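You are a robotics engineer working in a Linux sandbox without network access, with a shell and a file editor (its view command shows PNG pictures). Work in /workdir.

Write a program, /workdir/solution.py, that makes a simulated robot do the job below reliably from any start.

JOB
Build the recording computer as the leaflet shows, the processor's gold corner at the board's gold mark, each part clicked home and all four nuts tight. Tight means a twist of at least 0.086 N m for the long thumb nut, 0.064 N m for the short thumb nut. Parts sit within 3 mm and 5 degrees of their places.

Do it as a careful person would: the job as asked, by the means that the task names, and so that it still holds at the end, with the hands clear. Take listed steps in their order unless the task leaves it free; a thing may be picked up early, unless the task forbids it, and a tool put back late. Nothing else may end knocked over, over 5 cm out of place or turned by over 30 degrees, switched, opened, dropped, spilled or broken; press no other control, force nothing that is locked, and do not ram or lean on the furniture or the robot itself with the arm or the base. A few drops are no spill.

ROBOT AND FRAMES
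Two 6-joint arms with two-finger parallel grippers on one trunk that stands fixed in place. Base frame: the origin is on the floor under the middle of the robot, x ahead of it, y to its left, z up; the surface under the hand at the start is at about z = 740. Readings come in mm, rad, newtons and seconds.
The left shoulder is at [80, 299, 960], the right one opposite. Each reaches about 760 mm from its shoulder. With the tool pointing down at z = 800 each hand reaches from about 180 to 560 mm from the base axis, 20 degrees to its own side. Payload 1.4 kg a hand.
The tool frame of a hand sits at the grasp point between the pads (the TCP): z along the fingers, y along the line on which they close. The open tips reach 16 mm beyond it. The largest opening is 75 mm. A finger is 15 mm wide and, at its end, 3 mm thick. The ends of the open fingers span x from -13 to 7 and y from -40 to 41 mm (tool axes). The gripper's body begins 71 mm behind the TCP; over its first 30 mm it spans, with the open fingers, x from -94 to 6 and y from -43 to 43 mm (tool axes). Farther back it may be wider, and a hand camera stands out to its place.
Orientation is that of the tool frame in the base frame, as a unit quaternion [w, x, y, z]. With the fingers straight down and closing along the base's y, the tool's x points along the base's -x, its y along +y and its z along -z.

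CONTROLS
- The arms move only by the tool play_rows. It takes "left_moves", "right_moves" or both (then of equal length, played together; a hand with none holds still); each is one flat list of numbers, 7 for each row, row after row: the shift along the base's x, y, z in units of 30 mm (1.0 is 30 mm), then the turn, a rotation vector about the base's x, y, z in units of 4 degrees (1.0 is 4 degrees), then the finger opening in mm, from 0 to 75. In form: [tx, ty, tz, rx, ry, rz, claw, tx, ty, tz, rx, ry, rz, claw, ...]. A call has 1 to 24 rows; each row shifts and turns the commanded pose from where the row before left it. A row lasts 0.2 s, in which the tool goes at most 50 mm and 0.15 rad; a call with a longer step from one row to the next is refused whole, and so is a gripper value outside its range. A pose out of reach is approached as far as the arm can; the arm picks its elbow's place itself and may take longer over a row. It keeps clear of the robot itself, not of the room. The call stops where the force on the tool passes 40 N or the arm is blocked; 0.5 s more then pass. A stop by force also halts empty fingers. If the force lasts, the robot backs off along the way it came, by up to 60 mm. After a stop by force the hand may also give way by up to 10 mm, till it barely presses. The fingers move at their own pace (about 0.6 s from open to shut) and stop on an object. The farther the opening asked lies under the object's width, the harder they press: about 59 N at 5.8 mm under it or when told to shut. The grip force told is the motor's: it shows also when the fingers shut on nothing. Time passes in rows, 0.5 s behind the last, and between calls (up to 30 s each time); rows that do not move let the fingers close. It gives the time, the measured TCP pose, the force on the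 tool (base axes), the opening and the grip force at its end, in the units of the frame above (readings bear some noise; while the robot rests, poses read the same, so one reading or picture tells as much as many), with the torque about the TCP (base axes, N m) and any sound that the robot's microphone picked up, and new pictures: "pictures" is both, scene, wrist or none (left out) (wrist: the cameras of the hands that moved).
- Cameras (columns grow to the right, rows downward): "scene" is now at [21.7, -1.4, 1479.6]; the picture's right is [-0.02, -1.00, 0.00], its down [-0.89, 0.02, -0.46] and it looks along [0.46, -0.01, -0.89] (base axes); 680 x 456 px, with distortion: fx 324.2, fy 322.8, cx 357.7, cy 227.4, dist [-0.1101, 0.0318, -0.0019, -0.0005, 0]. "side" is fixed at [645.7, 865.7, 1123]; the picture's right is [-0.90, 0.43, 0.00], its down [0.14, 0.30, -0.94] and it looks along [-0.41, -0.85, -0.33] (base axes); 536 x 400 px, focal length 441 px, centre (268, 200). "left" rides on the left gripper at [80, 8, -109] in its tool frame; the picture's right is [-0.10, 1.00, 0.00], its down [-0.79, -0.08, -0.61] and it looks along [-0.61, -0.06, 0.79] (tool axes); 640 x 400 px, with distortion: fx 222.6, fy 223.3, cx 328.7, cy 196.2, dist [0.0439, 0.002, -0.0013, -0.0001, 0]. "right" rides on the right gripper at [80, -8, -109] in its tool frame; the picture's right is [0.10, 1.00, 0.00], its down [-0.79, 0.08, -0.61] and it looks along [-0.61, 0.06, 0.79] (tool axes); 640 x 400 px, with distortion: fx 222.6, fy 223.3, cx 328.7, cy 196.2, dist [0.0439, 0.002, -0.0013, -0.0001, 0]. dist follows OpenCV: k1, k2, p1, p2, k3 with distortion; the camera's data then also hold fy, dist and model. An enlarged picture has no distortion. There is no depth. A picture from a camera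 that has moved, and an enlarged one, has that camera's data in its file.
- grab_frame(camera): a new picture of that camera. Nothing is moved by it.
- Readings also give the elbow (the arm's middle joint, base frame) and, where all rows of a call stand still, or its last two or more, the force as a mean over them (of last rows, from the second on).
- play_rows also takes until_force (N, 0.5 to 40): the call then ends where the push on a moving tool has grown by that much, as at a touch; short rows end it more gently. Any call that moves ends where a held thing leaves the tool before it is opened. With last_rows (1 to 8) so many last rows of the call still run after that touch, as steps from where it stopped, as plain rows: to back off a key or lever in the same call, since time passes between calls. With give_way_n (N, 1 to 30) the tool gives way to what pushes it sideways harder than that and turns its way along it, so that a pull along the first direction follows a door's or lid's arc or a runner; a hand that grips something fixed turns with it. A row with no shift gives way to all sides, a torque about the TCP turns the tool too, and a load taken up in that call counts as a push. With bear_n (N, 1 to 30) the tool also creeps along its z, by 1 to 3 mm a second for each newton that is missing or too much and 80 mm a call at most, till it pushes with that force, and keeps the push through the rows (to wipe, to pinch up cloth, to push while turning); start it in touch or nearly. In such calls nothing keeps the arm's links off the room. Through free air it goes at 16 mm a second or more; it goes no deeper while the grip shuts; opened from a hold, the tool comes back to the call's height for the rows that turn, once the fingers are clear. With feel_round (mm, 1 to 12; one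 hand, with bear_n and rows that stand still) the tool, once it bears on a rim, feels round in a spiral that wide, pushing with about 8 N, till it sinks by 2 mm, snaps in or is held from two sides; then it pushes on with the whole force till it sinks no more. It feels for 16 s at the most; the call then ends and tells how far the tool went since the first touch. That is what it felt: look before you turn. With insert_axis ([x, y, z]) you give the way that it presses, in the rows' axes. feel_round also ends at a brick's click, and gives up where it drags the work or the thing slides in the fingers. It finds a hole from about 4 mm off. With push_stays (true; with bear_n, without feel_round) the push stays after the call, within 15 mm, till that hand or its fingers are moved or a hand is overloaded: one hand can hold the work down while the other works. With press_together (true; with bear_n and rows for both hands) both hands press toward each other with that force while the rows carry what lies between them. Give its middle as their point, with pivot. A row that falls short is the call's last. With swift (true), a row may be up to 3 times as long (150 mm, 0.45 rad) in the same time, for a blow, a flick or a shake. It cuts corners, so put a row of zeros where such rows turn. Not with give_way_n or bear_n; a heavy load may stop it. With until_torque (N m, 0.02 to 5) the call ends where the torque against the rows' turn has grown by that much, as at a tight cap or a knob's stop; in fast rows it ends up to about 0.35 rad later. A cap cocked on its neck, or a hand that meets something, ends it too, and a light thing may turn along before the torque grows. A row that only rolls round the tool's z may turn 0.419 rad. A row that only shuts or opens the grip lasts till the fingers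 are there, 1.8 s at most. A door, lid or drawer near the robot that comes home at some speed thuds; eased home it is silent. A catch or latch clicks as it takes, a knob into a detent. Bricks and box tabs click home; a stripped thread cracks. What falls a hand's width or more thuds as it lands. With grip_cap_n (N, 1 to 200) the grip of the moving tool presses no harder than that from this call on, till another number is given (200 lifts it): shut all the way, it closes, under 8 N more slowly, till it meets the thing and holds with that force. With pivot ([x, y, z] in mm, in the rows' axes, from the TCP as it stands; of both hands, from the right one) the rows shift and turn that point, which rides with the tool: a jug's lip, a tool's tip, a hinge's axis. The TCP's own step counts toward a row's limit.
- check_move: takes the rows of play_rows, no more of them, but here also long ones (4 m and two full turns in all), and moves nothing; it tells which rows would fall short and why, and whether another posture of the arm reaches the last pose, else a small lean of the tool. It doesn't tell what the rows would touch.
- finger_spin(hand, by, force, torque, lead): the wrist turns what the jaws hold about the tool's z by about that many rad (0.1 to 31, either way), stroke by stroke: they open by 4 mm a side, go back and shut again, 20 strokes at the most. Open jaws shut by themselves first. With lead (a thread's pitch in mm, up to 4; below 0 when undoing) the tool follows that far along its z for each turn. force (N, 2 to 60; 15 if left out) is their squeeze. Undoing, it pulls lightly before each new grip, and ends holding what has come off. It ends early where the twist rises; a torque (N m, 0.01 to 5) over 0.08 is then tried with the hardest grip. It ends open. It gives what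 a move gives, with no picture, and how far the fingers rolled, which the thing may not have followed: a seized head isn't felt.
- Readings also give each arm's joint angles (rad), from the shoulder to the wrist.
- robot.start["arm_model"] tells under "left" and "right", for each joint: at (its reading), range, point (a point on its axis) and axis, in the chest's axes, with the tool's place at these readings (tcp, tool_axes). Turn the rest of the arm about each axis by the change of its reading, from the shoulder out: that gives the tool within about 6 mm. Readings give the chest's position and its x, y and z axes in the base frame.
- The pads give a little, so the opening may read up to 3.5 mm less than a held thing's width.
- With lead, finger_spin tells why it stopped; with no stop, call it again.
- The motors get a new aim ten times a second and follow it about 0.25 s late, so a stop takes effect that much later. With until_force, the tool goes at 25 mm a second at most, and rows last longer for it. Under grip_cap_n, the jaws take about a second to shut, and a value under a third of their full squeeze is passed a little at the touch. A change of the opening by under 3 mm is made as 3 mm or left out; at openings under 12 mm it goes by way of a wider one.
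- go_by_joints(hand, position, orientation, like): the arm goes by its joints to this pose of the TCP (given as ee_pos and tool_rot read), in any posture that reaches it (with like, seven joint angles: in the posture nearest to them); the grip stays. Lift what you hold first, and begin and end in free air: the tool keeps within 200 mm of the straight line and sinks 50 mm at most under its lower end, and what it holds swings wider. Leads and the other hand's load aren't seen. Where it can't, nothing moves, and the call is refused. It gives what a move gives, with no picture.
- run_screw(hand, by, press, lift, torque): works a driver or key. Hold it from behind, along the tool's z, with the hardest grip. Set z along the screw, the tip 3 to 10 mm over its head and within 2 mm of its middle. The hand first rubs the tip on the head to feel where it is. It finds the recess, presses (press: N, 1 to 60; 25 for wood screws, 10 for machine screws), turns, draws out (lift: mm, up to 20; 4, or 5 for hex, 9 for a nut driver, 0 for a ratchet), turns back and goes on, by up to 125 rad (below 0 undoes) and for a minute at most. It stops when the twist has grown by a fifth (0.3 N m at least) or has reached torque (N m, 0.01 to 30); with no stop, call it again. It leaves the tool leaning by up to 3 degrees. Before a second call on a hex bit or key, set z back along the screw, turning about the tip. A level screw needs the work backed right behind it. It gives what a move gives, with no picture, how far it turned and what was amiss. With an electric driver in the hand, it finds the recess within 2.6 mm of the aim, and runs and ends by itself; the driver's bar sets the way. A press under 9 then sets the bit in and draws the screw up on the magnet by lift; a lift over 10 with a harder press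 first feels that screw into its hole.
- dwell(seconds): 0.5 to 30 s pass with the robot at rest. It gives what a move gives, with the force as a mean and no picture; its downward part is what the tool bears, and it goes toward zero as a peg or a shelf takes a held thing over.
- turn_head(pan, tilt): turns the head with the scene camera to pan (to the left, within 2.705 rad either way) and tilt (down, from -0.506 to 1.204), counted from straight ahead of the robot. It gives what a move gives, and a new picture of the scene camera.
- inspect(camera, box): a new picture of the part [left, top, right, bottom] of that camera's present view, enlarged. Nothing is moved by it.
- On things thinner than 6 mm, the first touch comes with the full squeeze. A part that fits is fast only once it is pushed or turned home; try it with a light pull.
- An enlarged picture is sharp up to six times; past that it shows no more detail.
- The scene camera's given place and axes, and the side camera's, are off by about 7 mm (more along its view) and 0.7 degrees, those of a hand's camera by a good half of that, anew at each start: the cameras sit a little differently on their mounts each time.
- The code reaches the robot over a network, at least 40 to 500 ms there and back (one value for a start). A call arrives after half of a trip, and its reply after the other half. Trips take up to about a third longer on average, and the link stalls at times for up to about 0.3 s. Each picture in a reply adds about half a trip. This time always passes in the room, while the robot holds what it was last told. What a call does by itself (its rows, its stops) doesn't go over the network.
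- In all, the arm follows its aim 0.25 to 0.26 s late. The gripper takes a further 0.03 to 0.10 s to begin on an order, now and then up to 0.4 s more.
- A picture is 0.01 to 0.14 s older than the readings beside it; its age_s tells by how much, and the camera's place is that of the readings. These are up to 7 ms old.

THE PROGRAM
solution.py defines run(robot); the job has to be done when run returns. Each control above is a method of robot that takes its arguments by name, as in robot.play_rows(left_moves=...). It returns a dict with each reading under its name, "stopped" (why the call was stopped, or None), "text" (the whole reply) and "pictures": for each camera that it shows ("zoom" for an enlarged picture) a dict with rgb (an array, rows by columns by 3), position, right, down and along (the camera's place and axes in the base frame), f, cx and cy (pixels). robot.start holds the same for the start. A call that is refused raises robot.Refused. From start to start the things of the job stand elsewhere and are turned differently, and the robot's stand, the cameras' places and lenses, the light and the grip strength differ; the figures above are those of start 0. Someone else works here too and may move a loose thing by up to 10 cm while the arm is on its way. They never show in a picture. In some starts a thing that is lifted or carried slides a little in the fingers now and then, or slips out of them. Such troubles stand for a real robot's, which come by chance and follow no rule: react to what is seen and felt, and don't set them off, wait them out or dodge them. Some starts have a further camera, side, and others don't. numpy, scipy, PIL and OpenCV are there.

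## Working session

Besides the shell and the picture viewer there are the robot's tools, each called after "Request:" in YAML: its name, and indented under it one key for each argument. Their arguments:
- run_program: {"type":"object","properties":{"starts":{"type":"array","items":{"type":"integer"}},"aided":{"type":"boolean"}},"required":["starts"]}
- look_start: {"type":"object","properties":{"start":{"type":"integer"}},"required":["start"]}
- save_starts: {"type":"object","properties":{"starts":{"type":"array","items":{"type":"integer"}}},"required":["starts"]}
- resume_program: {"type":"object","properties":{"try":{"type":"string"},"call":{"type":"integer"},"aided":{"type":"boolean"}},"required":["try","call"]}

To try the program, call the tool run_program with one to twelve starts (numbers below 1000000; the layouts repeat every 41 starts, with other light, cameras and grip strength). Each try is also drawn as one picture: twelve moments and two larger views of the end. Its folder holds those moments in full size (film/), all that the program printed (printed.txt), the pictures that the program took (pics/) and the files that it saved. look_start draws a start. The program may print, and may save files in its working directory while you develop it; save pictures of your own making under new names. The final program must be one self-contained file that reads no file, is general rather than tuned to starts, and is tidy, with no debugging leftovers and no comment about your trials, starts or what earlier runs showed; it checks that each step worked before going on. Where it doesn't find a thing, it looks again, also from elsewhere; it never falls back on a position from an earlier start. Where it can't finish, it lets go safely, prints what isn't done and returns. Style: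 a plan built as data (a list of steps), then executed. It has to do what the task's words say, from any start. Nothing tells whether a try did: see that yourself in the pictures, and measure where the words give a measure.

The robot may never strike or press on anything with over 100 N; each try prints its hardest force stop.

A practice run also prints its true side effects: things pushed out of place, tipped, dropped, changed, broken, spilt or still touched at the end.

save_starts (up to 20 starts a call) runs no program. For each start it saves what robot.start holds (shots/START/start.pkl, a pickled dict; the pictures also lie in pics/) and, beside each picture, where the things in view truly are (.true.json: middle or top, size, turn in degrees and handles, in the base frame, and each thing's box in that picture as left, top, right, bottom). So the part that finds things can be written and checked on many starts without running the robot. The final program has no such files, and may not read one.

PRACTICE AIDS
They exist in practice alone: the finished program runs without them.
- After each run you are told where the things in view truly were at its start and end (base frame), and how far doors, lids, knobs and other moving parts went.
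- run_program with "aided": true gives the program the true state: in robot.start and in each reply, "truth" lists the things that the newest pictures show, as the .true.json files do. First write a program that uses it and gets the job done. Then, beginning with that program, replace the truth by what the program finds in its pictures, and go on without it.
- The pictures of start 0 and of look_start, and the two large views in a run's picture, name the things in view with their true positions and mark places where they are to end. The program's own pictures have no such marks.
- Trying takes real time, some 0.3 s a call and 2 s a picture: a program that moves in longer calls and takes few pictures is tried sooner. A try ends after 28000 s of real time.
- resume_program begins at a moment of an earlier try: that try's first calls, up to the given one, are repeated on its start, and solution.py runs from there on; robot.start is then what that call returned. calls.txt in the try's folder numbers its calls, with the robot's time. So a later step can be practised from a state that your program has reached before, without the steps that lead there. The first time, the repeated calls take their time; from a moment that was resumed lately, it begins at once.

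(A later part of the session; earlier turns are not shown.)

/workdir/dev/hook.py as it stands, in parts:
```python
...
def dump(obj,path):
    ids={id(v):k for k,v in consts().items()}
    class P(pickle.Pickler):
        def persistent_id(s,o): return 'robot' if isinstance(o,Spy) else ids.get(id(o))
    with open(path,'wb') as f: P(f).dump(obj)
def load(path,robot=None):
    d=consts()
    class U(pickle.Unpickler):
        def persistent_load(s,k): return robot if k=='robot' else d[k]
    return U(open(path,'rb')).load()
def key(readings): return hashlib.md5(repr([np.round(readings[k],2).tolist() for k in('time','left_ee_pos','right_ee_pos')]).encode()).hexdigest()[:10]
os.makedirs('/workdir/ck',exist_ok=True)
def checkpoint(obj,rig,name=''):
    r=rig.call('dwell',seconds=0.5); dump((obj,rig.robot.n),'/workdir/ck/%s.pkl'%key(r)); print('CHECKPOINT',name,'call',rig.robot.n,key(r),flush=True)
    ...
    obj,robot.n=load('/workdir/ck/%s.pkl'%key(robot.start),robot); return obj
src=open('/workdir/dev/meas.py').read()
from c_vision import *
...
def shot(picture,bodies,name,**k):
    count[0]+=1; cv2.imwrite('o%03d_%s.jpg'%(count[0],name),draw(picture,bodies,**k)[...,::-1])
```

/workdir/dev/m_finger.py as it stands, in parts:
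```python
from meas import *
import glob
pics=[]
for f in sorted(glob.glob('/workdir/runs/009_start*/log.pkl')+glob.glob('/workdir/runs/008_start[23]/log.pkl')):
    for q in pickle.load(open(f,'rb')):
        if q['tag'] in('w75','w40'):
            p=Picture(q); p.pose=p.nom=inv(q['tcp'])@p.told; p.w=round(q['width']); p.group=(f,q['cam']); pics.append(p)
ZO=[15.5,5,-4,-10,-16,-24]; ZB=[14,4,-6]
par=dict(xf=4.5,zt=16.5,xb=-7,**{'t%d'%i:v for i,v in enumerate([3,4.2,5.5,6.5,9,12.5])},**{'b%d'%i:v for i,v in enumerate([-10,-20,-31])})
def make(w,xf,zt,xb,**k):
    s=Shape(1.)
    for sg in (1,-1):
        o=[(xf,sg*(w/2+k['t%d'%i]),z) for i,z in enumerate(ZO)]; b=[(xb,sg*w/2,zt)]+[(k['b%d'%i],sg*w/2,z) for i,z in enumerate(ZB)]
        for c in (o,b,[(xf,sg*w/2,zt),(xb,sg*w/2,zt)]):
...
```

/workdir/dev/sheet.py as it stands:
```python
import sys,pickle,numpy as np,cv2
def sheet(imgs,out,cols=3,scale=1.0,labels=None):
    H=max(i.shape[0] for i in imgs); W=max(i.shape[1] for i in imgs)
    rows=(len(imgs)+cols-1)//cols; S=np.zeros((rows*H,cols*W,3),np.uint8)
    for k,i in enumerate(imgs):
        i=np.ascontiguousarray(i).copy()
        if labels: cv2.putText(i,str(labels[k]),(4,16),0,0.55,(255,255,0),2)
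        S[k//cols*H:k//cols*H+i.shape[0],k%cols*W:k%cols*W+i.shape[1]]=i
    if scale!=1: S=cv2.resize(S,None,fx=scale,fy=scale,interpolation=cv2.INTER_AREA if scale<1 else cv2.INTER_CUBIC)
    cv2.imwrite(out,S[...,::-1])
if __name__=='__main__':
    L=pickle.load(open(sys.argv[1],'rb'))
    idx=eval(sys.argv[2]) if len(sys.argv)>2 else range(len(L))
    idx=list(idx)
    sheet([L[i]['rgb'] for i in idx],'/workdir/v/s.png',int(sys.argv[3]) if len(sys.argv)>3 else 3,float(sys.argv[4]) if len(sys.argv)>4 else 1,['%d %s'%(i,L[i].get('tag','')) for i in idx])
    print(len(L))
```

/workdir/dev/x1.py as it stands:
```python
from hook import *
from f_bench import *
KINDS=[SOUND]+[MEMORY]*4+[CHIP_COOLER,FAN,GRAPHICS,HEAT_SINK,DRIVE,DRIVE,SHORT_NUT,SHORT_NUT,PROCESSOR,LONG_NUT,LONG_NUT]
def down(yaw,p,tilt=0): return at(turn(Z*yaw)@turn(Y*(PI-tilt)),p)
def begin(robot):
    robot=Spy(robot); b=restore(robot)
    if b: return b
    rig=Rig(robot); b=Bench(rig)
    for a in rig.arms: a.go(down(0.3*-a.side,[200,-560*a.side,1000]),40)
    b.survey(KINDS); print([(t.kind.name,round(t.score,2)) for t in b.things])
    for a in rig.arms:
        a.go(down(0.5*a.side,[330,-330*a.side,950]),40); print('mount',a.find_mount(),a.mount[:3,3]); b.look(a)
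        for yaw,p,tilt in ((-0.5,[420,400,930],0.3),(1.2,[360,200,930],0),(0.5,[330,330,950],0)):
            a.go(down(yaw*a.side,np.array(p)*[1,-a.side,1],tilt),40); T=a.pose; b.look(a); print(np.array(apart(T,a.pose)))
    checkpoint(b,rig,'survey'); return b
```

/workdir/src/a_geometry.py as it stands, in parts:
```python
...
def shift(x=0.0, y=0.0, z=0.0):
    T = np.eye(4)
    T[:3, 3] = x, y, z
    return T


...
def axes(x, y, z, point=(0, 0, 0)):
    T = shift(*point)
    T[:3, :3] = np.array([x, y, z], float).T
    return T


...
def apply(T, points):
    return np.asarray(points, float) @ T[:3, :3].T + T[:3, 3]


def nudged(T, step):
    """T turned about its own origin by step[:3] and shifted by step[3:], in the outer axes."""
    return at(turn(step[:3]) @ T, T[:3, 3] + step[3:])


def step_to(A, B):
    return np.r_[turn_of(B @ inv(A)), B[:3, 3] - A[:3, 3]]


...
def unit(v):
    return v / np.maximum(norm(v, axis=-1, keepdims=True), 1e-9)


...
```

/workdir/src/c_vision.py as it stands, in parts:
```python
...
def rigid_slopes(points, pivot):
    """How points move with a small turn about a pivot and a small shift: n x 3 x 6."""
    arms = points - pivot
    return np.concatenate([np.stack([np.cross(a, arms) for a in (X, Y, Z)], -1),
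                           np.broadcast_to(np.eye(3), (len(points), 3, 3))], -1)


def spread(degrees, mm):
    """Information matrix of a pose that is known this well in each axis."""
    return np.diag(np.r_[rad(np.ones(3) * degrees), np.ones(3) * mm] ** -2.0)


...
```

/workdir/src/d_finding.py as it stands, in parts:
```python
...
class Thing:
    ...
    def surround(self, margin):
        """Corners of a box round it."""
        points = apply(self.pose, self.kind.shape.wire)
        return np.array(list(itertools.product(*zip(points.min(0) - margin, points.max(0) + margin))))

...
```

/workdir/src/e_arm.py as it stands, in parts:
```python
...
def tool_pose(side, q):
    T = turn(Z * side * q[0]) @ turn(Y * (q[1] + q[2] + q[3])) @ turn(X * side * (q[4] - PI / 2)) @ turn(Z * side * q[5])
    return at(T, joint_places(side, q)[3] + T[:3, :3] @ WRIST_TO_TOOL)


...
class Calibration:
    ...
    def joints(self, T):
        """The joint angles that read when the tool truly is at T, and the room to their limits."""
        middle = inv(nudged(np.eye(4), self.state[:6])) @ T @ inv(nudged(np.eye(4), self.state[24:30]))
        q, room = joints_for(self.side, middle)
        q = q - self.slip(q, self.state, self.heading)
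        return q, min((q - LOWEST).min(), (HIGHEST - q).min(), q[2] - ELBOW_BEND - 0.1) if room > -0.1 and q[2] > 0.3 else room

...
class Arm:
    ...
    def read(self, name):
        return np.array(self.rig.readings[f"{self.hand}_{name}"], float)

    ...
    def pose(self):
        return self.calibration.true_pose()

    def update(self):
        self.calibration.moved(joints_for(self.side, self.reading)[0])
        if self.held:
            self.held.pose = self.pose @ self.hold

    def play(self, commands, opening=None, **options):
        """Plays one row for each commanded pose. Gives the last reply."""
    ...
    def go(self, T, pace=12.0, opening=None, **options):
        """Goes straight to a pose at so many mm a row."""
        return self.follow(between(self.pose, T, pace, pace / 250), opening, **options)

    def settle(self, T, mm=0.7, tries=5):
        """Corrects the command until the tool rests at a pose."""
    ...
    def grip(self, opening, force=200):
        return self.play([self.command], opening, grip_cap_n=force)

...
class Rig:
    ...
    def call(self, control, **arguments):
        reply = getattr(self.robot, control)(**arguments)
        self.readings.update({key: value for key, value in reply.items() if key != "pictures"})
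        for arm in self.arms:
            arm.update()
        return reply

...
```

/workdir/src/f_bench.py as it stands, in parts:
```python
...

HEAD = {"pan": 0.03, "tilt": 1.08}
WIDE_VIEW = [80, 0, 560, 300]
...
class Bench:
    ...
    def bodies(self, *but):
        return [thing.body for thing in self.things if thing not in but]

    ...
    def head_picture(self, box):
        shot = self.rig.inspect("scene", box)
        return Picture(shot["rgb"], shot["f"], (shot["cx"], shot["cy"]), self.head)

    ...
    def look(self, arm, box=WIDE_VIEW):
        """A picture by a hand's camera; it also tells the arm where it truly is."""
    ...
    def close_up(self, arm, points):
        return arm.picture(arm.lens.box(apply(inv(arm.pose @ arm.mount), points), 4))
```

Request:
run_program:
  starts: [0]
  aided: true

```text
start 0: the program ran to its end; ended at 71 s after 51 calls; force stops 0; side effects: none; picture: runs/011_start0/film.png
truly, at the start (base frame, mm): open computer frame middle [380.0, 40.0, 791.0], turned -89.0 degrees; processor middle [437.0, -381.0, 769.0], turned -66.0 degrees; heat sink middle [447.0, -242.0, 760.0], turned 163.0 degrees; long thumb nut middle [221.0, -200.0, 773.0], turned 39.0 degrees; long thumb nut middle [250.0, -271.0, 773.0], turned 56.0 degrees; cooling fan middle [556.0, -251.0, 750.0], turned -92.0 degrees; memory stick middle [521.0, 365.0, 766.0], turned -94.0 degrees; memory stick middle [518.0, 331.0, 766.0], turned -94.0 degrees; memory stick middle [515.0, 299.0, 766.0], turned -94.0 degrees; memory stick middle [513.0, 267.0, 766.0], turned -94.0 degrees; chip cooler middle [613.0, -114.0, 750.0], turned -8.0 degrees; graphics card middle [330.0, 373.0, 780.0], turned -85.0 degrees;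 sound card middle [270.0, 387.0, 779.0], turned -85.0 degrees; short thumb nut middle [343.0, -302.0, 748.0], turned -158.0 degrees; short thumb nut middle [322.0, -401.0, 748.0], turned -3.0 degrees; drive middle [458.0, -428.0, 795.0], turned -66.0 degrees
truly, at the end (base frame, mm): open computer frame middle [380.0, 40.0, 791.0], turned -89.0 degrees; processor middle [437.0, -381.0, 769.0], turned -66.0 degrees; heat sink middle [447.0, -242.0, 760.0], turned 163.0 degrees; long thumb nut middle [221.0, -200.0, 773.0], turned 39.0 degrees; long thumb nut middle [250.0, -271.0, 773.0], turned 56.0 degrees; cooling fan middle [556.0, -251.0, 750.0], turned -92.0 degrees; memory stick middle [521.0, 365.0, 766.0], turned -94.0 degrees; memory stick middle [518.0, 331.0, 766.0], turned -94.0 degrees; memory stick middle [515.0, 299.0, 766.0], turned -94.0 degrees; memory stick middle [513.0, 267.0, 766.0], turned -94.0 degrees; chip cooler middle [613.0, -114.0, 750.0], turned -8.0 degrees; graphics card middle [330.0, 373.0, 780.0], turned -85.0 degrees; sound card middle [270.0, 387.0, 779.0], turned -85.0 degrees; short thumb nut middle [343.0, -302.0, 748.0], turned -158.0 degrees; short thumb nut middle [322.0, -401.0, 748.0], turned -3.0 degrees; drive middle [458.0, -428.0, 795.0], turned -66.0 degrees
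[('frame', np.float64(0.71)), ('leaflet', np.float64(0.76)), ('sound card', np.float64(0.74)), ('memory stick', np.float64(0.79)), ('memory stick', np.float64(0.9)), ('memory stick', np.float64(0.8)), ('memory stick', np.float64(0.82)), ('chip cooler', np.float64(0.92)), ('fan', np.float64(0.86)), ('graphics card', np.float64(0.71)), ('heat sink', np.float64(0.67)), ('processor', np.float64(0.7)), ('drive', np.float64(0.73)), ('drive', np.float64(0.78)), ('short nut', np.float64(0.87)), ('short nut', np.float64(0.87)), ('long nut', np.float64(0.79)), ('long nut', np.float64(0.75)), ('memory rack', np.float64(0.46)), ('stand', np.float64(0.65)), ('card rack', np.float64(0.78)), ('pin board', np.float64(0.75))]
mount 0.8458241704728122 [  86.95    3.6  -111.77]
look left 44.1 40.0 253 True
look left 6.1 18.153282559706717 129 True
[7.6 0.3]
look left 3.6 10.868484008448085 213 True
[3.39 0.56]
look left 1.9 5.58410433955981 255 True
[0.63 0.16]
mount 0.9150908202115247 [  80.28   -2.37 -113.95]
look right 44.4 40.0 185 True
look right 6.0 17.87505332540124 149 True
[0.98 0.39]
look right 3.8 11.466041567539282 156 True
[0.91 0.36]
look right 1.9 5.716513427826093 169 True
[1.05 0.11]
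CHECKPOINT survey call 51 c33dd51580
```

```bash
cd /workdir; sed -i 's/^            print("look".*$/            LOG("look", arm.hand, round(doubt, 1), round(reach), count, placed)/' src/f_bench.py; sed -i 's/^HEAD = {/LOG = lambda *a: None\nHEAD = {/' src/f_bench.py
cat > dev/x2.py <<'E'
from x1 import *
def grasp(c,way,touch,depth,x=0.7):
    c=unit(np.array(c,float)); way=unit(np.array(way,float)); return axes(np.cross(c,way),c,way,touch)@shift(-x,0,-depth)
def about(frame,pose,info):
    R=frame[:3,:3].T; A=np.vstack([np.c_[R,0*R],R@rigid_slopes(frame[None,:3,3],pose[:3,3])[0]]); return A.T@info@A
def st(A,B):
    s=step_to(A,B); return np.r_[np.degrees(s[:3]),s[3:]]
def transit(a,T,z=930):
    P=a.pose; a.trail*=0
    if P[2,3]<z-1: a.go(at(P,[P[0,3],P[1,3],z]),20)
    q0=a.calibration.q; q1,room=a.calibration.joints(at(T,[T[0,3],T[1,3],max(z,T[2,3])])); assert room>0,(room,q1)
    n=int(np.ceil(abs(q1-q0).max()/0.08))+1
    a.play([tool_pose(a.side,q0+(q1-q0)*k/n) for k in range(1,n+1)]); a.go(T,20)
def choose(a,poses):
    r=[min(a.calibration.joints(T)[1] for T in Ts) for Ts in poses]; print('rooms',np.array(r)); return int(np.argmax(r))
def see(b,a,t,reach=(4,2,1),name=''):
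    p=b.look(a); z=b.close_up(a,t.surround(6)); g=t.pose
    t.pose,share,info=fit(t.kind.shape,t.pose,[z],b.bodies(t),spread([1.5,1.5,5],[4,4,2]),reach)
    print('see',t.kind.name,'%.2f'%share,st(g,t.pose)); shot(z,[t.body],'see'+name)
def see_held(b,a,pics,reach=(2.5,1.2,0.7)):
    t=a.held; g=a.hold
    T,share,info=fit(t.kind.shape,a.pose@a.hold,pics,b.bodies(t),about(a.pose,t.pose,spread([.7,3,.7],[2,.5,2])),reach,a.pose@a.nominal)
    a.hold=inv(a.pose)@T; a.update(); print('held %.2f'%share,st(a.nominal,a.hold),'sd',np.sqrt(np.diag(np.linalg.inv(info)))[3:])
def pick(b,a,t,G,width,gap=5,force=200,lift=40):
    transit(a,shift(z=45)@t.pose@G); a.grip(min(75,width+2*gap)); see(b,a,t)
    a.go(shift(z=20)@t.pose@G); a.settle(shift(z=20)@t.pose@G,1); see(b,a,t,(2,1))
    a.go(t.pose@G,6); a.settle(t.pose@G); print('at',st(t.pose@G,a.pose)); r=a.grip(0,force); print('grip',a.width,a.read('gripper_force'))
    h=inv(a.pose)@t.pose; n=inv(G); d=step_to(n,h); a.nominal=a.hold=nudged(n,d*[0,1,0,1,0,1]); a.held=t
    a.go(shift(z=lift)@a.pose,8); z=b.close_up(a,t.surround(6)); see_held(b,a,[z]); shot(z,[t.body],'held')
def watch(b,a,goal):
    t=a.held; p=b.look(a); g=b.frame.pose
    z=b.close_up(a,np.vstack([t.surround(6),apply(g@goal,t.kind.shape.wire)]))
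    T,share,_=fit(FRAME.shape,g,[p,z],b.bodies(b.frame),spread([.1,.1,.5],[1,1,.3]),(2,1,.6))
    see_held(b,a,[z]); e=st(T@goal,t.pose); print('frame %.2f'%share,st(g,T),'err',e); shot(z,[t.body,(FRAME.shape,T)],'watch')
    return T
def align(b,a,goal,heights):
    transit(a,shift(z=heights[0])@b.frame.pose@goal@inv(a.hold))
    for z in heights[1:]:
        F=watch(b,a,goal); T=shift(z=z)@F@goal@inv(a.hold); a.go(T,6); a.settle(T,0.5)
    return watch(b,a,goal)
def say(a,r,*x): print('>>',*x,r['stopped'],'|',[l for l in r['text'].split('\n') if ':' not in l[:26] or 'sound' in l],'z %.1f'%a.pose[2,3],'F',a.read('force'),'w',a.width,'t',r['time'],flush=True)
def true(b,name):
    b.head_picture([0,0,680,456]); print('TRUE',[(t['centre'],t['yaw'],t['tilt']) for t in b.rig.robot.truth if name in t['name']])
def find(b,kind,i=0): return [t for t in b.things if t.kind is kind][i]
def release(b,a,opening,up=50):
    a.held=None; a.command=a.reading; a.trail*=0; a.grip(opening); a.go(shift(z=up)@a.pose,8)
E
cat > solution.py <<'E'
import sys; sys.path.insert(0,'/workdir/dev')
from x2 import *
def run(robot):
    b=begin(robot); L,a=b.rig.arms
    L.go(down(0.3,[200,560,1000]),40)
    t=find(b,PROCESSOR); goal=shift(0,50,27.4)
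    Gs=[grasp(c,-Z,(0,0,1),16) for c in (X,-X,Y,-Y)]
    G=Gs[choose(a,[[t.pose@G,b.frame.pose@goal@G,shift(z=100)@b.frame.pose@goal@G] for G in Gs])]
    pick(b,a,t,G,40); checkpoint(b,b.rig,'held')
    align(b,a,goal,(30,10,6,6)); checkpoint(b,b.rig,'aligned')
    for n in (4,10,20,30):
        r=a.play([a.command]*6,bear_n=n); say(a,r,n); watch(b,a,goal)
    print(r['text'])
    release(b,a,50); true(b,'proc'); see(b,a,t); print(inv(b.frame.pose)@t.pose)
E
```

```text
(no output)
```

Request:
resume_program:
  try: "011_start0"
  call: 51
  aided: true

```text
start 0: the program crashed; ended at 71 s after 0 calls; force stops 0; side effects: none; picture: runs/012_start0/film.png
truly, at the start (base frame, mm): open computer frame middle [380.0, 40.0, 791.0], turned -89.0 degrees; processor middle [437.0, -381.0, 769.0], turned -66.0 degrees; heat sink middle [447.0, -242.0, 760.0], turned 163.0 degrees; long thumb nut middle [221.0, -200.0, 773.0], turned 39.0 degrees; long thumb nut middle [250.0, -271.0, 773.0], turned 56.0 degrees; cooling fan middle [556.0, -251.0, 750.0], turned -92.0 degrees; memory stick middle [521.0, 365.0, 766.0], turned -94.0 degrees; memory stick middle [518.0, 331.0, 766.0], turned -94.0 degrees; memory stick middle [515.0, 299.0, 766.0], turned -94.0 degrees; memory stick middle [513.0, 267.0, 766.0], turned -94.0 degrees; chip cooler middle [613.0, -114.0, 750.0], turned -8.0 degrees; graphics card middle [330.0, 373.0, 780.0], turned -85.0 degrees; sound card middle [270.0, 387.0, 779.0], turned -85.0 degrees; short thumb nut middle [343.0, -302.0, 748.0], turned -158.0 degrees; short thumb nut middle [322.0, -401.0, 748.0], turned -3.0 degrees; drive middle [458.0, -428.0, 795.0], turned -66.0 degrees
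truly, at the end (base frame, mm): open computer frame middle [380.0, 40.0, 791.0], turned -89.0 degrees; processor middle [437.0, -381.0, 769.0], turned -66.0 degrees; heat sink middle [447.0, -242.0, 760.0], turned 163.0 degrees; long thumb nut middle [221.0, -200.0, 773.0], turned 39.0 degrees; long thumb nut middle [250.0, -271.0, 773.0], turned 56.0 degrees; cooling fan middle [556.0, -251.0, 750.0], turned -92.0 degrees; memory stick middle [521.0, 365.0, 766.0], turned -94.0 degrees; memory stick middle [518.0, 331.0, 766.0], turned -94.0 degrees; memory stick middle [515.0, 299.0, 766.0], turned -94.0 degrees; memory stick middle [513.0, 267.0, 766.0], turned -94.0 degrees; chip cooler middle [613.0, -114.0, 750.0], turned -8.0 degrees; graphics card middle [330.0, 373.0, 780.0], turned -85.0 degrees; sound card middle [270.0, 387.0, 779.0], turned -85.0 degrees; short thumb nut middle [343.0, -302.0, 748.0], turned -158.0 degrees; short thumb nut middle [322.0, -401.0, 748.0], turned -3.0 degrees; drive middle [458.0, -428.0, 795.0], turned -66.0 degrees
Traceback (most recent call last):
  File "solution.py", line 4, in run
    b=begin(robot); L,a=b.rig.arms
  File "/workdir/dev/x1.py", line 6, in begin
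    robot=Spy(robot); b=restore(robot)
                        ~~~~~~~^^^^^^^
  File "/workdir/dev/hook.py", line 41, in restore
    obj,robot.n=load('/workdir/ck/%s.pkl'%key(robot.start),robot); return obj
                ~~~~^^^^^^^^^^^^^^^^^^^^^^^^^^^^^^^^^^^^^^^^^^^^^
  File "/workdir/dev/hook.py", line 34, in load
    return U(open(path,'rb')).load()
             ~~~~^^^^^^^^^^^
FileNotFoundError: [Errno 2] No such file or directory: '/workdir/ck/46c6c5ae26.pkl'
```

```bash
cd /workdir; tail -2 runs/011_start0/calls.txt; ls runs/012_start0 runs/011_start0 | head -30; cat > solution.py <<'E'
def run(robot):
    print(robot.start['text']); print(robot.start.keys())
E
python3 - <<'E'
import sys; sys.path.insert(0,'/workdir/dev')
from x1 import *
b,n=load('/workdir/ck/c33dd51580.pkl'); print(b.rig.readings['text'])
E
```

```text
50 69.4 s inspect
51 71.1 s dwell
runs/011_start0:
calls.txt
film
film.png
pics
printed.txt
solution.py

runs/012_start0:
calls.txt
film
film.png
printed.txt
solution.py
time: 71.1
left_ee_pos: [325.3, 327.6, 949.0]
left_tool_rot: [-0.023, 0.219, 0.975, 0.021]
left_force: [-1.2, -0.9, 0.0]
left_mean force: [-0.37, 0.11, -0.27]
left_wrist_torque: [0.02, 0.03, -0.01]
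left_grip_width: 75.0
left_gripper_force: 0.1
left_joint angles: [-0.002, 0.166, 0.0, 1.78, 1.23, 1.623, -0.443]
left_elbow: [124.1, 299.9, 1220.3]
right_ee_pos: [327.8, -331.6, 946.6]
right_tool_rot: [-0.003, -0.254, 0.967, 0.011]
right_force: [-0.2, -0.4, -0.8]
right_mean force: [-0.27, 0.14, -0.73]
right_wrist_torque: [0.0, -0.01, 0.01]
right_grip_width: 75.0
right_gripper_force: 0.1
right_joint angles: [-0.044, 0.148, 0.0, 1.798, 1.206, 1.552, -0.555]
right_elbow: [119.0, -303.0, 1221.1]
chest position: [0.1, -0.0, 959.8]
chest axes: [[1.0, 0.0, 0.0], [0.0, 1.0, 0.0], [0.0, 0.0, 1.0]]
head pan, tilt: [0.031, 1.08]
```

Request:
resume_program:
  try: "011_start0"
  call: 51

```text
start 0: the program ran to its end; ended at 71 s after 0 calls; force stops 0; side effects: none; picture: runs/013_start0/film.png
truly, at the start (base frame, mm): open computer frame middle [380.0, 40.0, 791.0], turned -89.0 degrees; processor middle [437.0, -381.0, 769.0], turned -66.0 degrees; heat sink middle [447.0, -242.0, 760.0], turned 163.0 degrees; long thumb nut middle [221.0, -200.0, 773.0], turned 39.0 degrees; long thumb nut middle [250.0, -271.0, 773.0], turned 56.0 degrees; cooling fan middle [556.0, -251.0, 750.0], turned -92.0 degrees; memory stick middle [521.0, 365.0, 766.0], turned -94.0 degrees; memory stick middle [518.0, 331.0, 766.0], turned -94.0 degrees; memory stick middle [515.0, 299.0, 766.0], turned -94.0 degrees; memory stick middle [513.0, 267.0, 766.0], turned -94.0 degrees; chip cooler middle [613.0, -114.0, 750.0], turned -8.0 degrees; graphics card middle [330.0, 373.0, 780.0], turned -85.0 degrees; sound card middle [270.0, 387.0, 779.0], turned -85.0 degrees; short thumb nut middle [343.0, -302.0, 748.0], turned -158.0 degrees; short thumb nut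 middle [322.0, -401.0, 748.0], turned -3.0 degrees; drive middle [458.0, -428.0, 795.0], turned -66.0 degrees
truly, at the end (base frame, mm): open computer frame middle [380.0, 40.0, 791.0], turned -89.0 degrees; processor middle [437.0, -381.0, 769.0], turned -66.0 degrees; heat sink middle [447.0, -242.0, 760.0], turned 163.0 degrees; long thumb nut middle [221.0, -200.0, 773.0], turned 39.0 degrees; long thumb nut middle [250.0, -271.0, 773.0], turned 56.0 degrees; cooling fan middle [556.0, -251.0, 750.0], turned -92.0 degrees; memory stick middle [521.0, 365.0, 766.0], turned -94.0 degrees; memory stick middle [518.0, 331.0, 766.0], turned -94.0 degrees; memory stick middle [515.0, 299.0, 766.0], turned -94.0 degrees; memory stick middle [513.0, 267.0, 766.0], turned -94.0 degrees; chip cooler middle [613.0, -114.0, 750.0], turned -8.0 degrees; graphics card middle [330.0, 373.0, 780.0], turned -85.0 degrees; sound card middle [270.0, 387.0, 779.0], turned -85.0 degrees; short thumb nut middle [343.0, -302.0, 748.0], turned -158.0 degrees; short thumb nut middle [322.0, -401.0, 748.0], turned -3.0 degrees; drive middle [458.0, -428.0, 795.0], turned -66.0 degrees
time: 71.1
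left_ee_pos: [325.5, 327.9, 948.9]
left_tool_rot: [-0.023, 0.219, 0.975, 0.021]
left_force: [-0.1, 0.8, 0.6]
left_mean force: [-0.3, -0.09, -0.35]
left_wrist_torque: [0.01, 0.0, -0.01]
left_grip_width: 75.0
left_gripper_force: 0.0
left_joint angles: [-0.002, 0.166, 0.0, 1.78, 1.23, 1.623, -0.443]
left_elbow: [124.0, 300.2, 1220.1]
right_ee_pos: [327.9, -331.6, 946.8]
right_tool_rot: [-0.003, -0.254, 0.967, 0.011]
right_force: [0.2, 0.3, -0.4]
right_mean force: [0.12, 0.2, -0.77]
right_wrist_torque: [-0.03, -0.05, -0.03]
right_grip_width: 75.0
right_gripper_force: 0.0
right_joint angles: [-0.044, 0.148, 0.0, 1.798, 1.206, 1.552, -0.555]
right_elbow: [119.1, -303.0, 1221.0]
chest position: [0.1, -0.0, 959.8]
chest axes: [[1.0, 0.0, 0.0], [0.0, 1.0, 0.0], [0.0, 0.0, 1.0]]
head pan, tilt: [0.031, 1.08]
dict_keys(['stopped', 'text', 'time', 'left_ee_pos', 'left_tool_rot', 'left_force', 'left_mean force', 'left_wrist_torque', 'left_grip_width', 'left_gripper_force', 'left_joint angles', 'left_elbow', 'right_ee_pos', 'right_tool_rot', 'right_force', 'right_mean force', 'right_wrist_torque', 'right_grip_width', 'right_gripper_force', 'right_joint angles', 'right_elbow', 'chest position', 'chest axes', 'head pan, tilt', 'pictures', 'arm_model'])
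```

```bash
cd /workdir; python3 - <<'E'
p='/workdir/dev/hook.py'; s=open(p).read()
a=s.index('def key('); b=s.index("src=open")
s=s[:a]+'''import glob
def key(r): return '_'.join('%.1f'%v for v in np.r_[r['time'],r['left_ee_pos'],r['right_ee_pos']])
os.makedirs('/workdir/ck',exist_ok=True)
def checkpoint(obj,rig,name=''):
    r=rig.call('dwell',seconds=0.5); dump((obj,rig.robot.n),'/workdir/ck/%s.pkl'%key(r)); print('CHECKPOINT',name,'call',rig.robot.n,flush=True)
def restore(robot):
    if not robot.start.get('time'): return None
    v=lambda k:np.array(k.split('_'),float); me=v(key(robot.start))
    d,f=min((np.linalg.norm(v(os.path.basename(f)[:-4])-me)-1e-5*(os.path.getmtime(f)-time.time()),f) for f in glob.glob('/workdir/ck/*.pkl'))
    if d>2: print('restore off by',d)
    obj,robot.n=load(f,robot); return obj
'''+s[b:]
open(p,'w').write(s)
E
mv ck/c33dd51580.pkl ck/71.1_325.3_327.6_949.0_327.8_-331.6_946.6.pkl; cp runs/012_start0/solution.py solution.py
```

```text
(no output)
```

Request:
resume_program:
  try: "011_start0"
  call: 51
  aided: true

```text
start 0: the program crashed; ended at 102 s after 25 calls; force stops 5, the hardest at 58 N; side effects: none; picture: runs/014_start0/film.png
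truly, at the start (base frame, mm): open computer frame middle [380.0, 40.0, 791.0], turned -89.0 degrees; processor middle [437.0, -381.0, 769.0], turned -66.0 degrees; heat sink middle [447.0, -242.0, 760.0], turned 163.0 degrees; long thumb nut middle [221.0, -200.0, 773.0], turned 39.0 degrees; long thumb nut middle [250.0, -271.0, 773.0], turned 56.0 degrees; cooling fan middle [556.0, -251.0, 750.0], turned -92.0 degrees; memory stick middle [521.0, 365.0, 766.0], turned -94.0 degrees; memory stick middle [518.0, 331.0, 766.0], turned -94.0 degrees; memory stick middle [515.0, 299.0, 766.0], turned -94.0 degrees; memory stick middle [513.0, 267.0, 766.0], turned -94.0 degrees; chip cooler middle [613.0, -114.0, 750.0], turned -8.0 degrees; graphics card middle [330.0, 373.0, 780.0], turned -85.0 degrees; sound card middle [270.0, 387.0, 779.0], turned -85.0 degrees; short thumb nut middle [343.0, -302.0, 748.0], turned -158.0 degrees; short thumb nut middle [322.0, -401.0, 748.0], turned -3.0 degrees; drive middle [458.0, -428.0, 795.0], turned -66.0 degrees
truly, at the end (base frame, mm): open computer frame middle [380.0, 40.0, 791.0], turned -89.0 degrees; processor middle [438.0, -383.0, 769.0], turned -66.0 degrees; heat sink middle [447.0, -242.0, 760.0], turned 163.0 degrees; long thumb nut middle [221.0, -200.0, 773.0], turned 39.0 degrees; long thumb nut middle [250.0, -271.0, 773.0], turned 56.0 degrees; cooling fan middle [556.0, -251.0, 750.0], turned -92.0 degrees; memory stick middle [521.0, 365.0, 766.0], turned -94.0 degrees; memory stick middle [518.0, 331.0, 766.0], turned -94.0 degrees; memory stick middle [515.0, 299.0, 766.0], turned -94.0 degrees; memory stick middle [513.0, 267.0, 766.0], turned -94.0 degrees; chip cooler middle [613.0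, -114.0, 750.0], turned -8.0 degrees; graphics card middle [330.0, 373.0, 780.0], turned -85.0 degrees; sound card middle [270.0, 387.0, 779.0], turned -85.0 degrees; short thumb nut middle [343.0, -302.0, 748.0], turned -158.0 degrees; short thumb nut middle [322.0, -401.0, 748.0], turned -3.0 degrees; drive middle [459.0, -430.0, 795.0], turned -66.0 degrees
rooms [-0.38 -1.5  -0.2  -1.42]
see processor 0.80 [-0.17 -0.6   0.19  0.3   0.03 -0.06]
see processor 0.81 [ 0.24  0.19  0.06 -0.08  0.28  0.11]
at [-4.45 -0.55  0.31  2.58 -6.54 16.2 ]
grip 0.0 28.6
held 0.20 [ 0.87 -1.31  0.27 -1.72 -1.27  1.83] sd [0.41 0.63 1.38]
CHECKPOINT held call 75
Traceback (most recent call last):
  File "solution.py", line 10, in run
    align(b,a,goal,(30,10,6,6)); checkpoint(b,b.rig,'aligned')
    ~~~~~^^^^^^^^^^^^^^^^^^^^^^
  File "/workdir/dev/x2.py", line 37, in align
    transit(a,shift(z=heights[0])@b.frame.pose@goal@inv(a.hold))
    ~~~~~~~^^^^^^^^^^^^^^^^^^^^^^^^^^^^^^^^^^^^^^^^^^^^^^^^^^^^^
  File "/workdir/dev/x2.py", line 11, in transit
    q0=a.calibration.q; q1,room=a.calibration.joints(at(T,[T[0,3],T[1,3],max(z,T[2,3])])); assert room>0,(room,q1)
                                                                                                  ^^^^^^
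AssertionError: (np.float64(-0.20275882119970046), array([0.7 , 1.01, 0.52, 1.64, 1.59, 2.25]))
```

```bash
cd /workdir; cat > dev/ov.py <<'E'
import sys,glob,cv2
from sheet import sheet
d=sorted(glob.glob('/workdir/runs/%s*'%sys.argv[1]))[-1]; fs=sorted(glob.glob(d+'/o*.jpg'))
idx=list(eval(sys.argv[2])) if len(sys.argv)>2 else range(len(fs))
fs=[fs[i] for i in idx if i<len(fs)]
sheet([cv2.imread(f)[...,::-1] for f in fs],'/workdir/v/s.png',int(sys.argv[3]) if len(sys.argv)>3 else 3,float(sys.argv[4]) if len(sys.argv)>4 else 0.7,[f.split('/')[-1][1:-4] for f in fs]); print(len(glob.glob(d+'/o*.jpg')))
E
python3 dev/ov.py 014
```

```text
3
```

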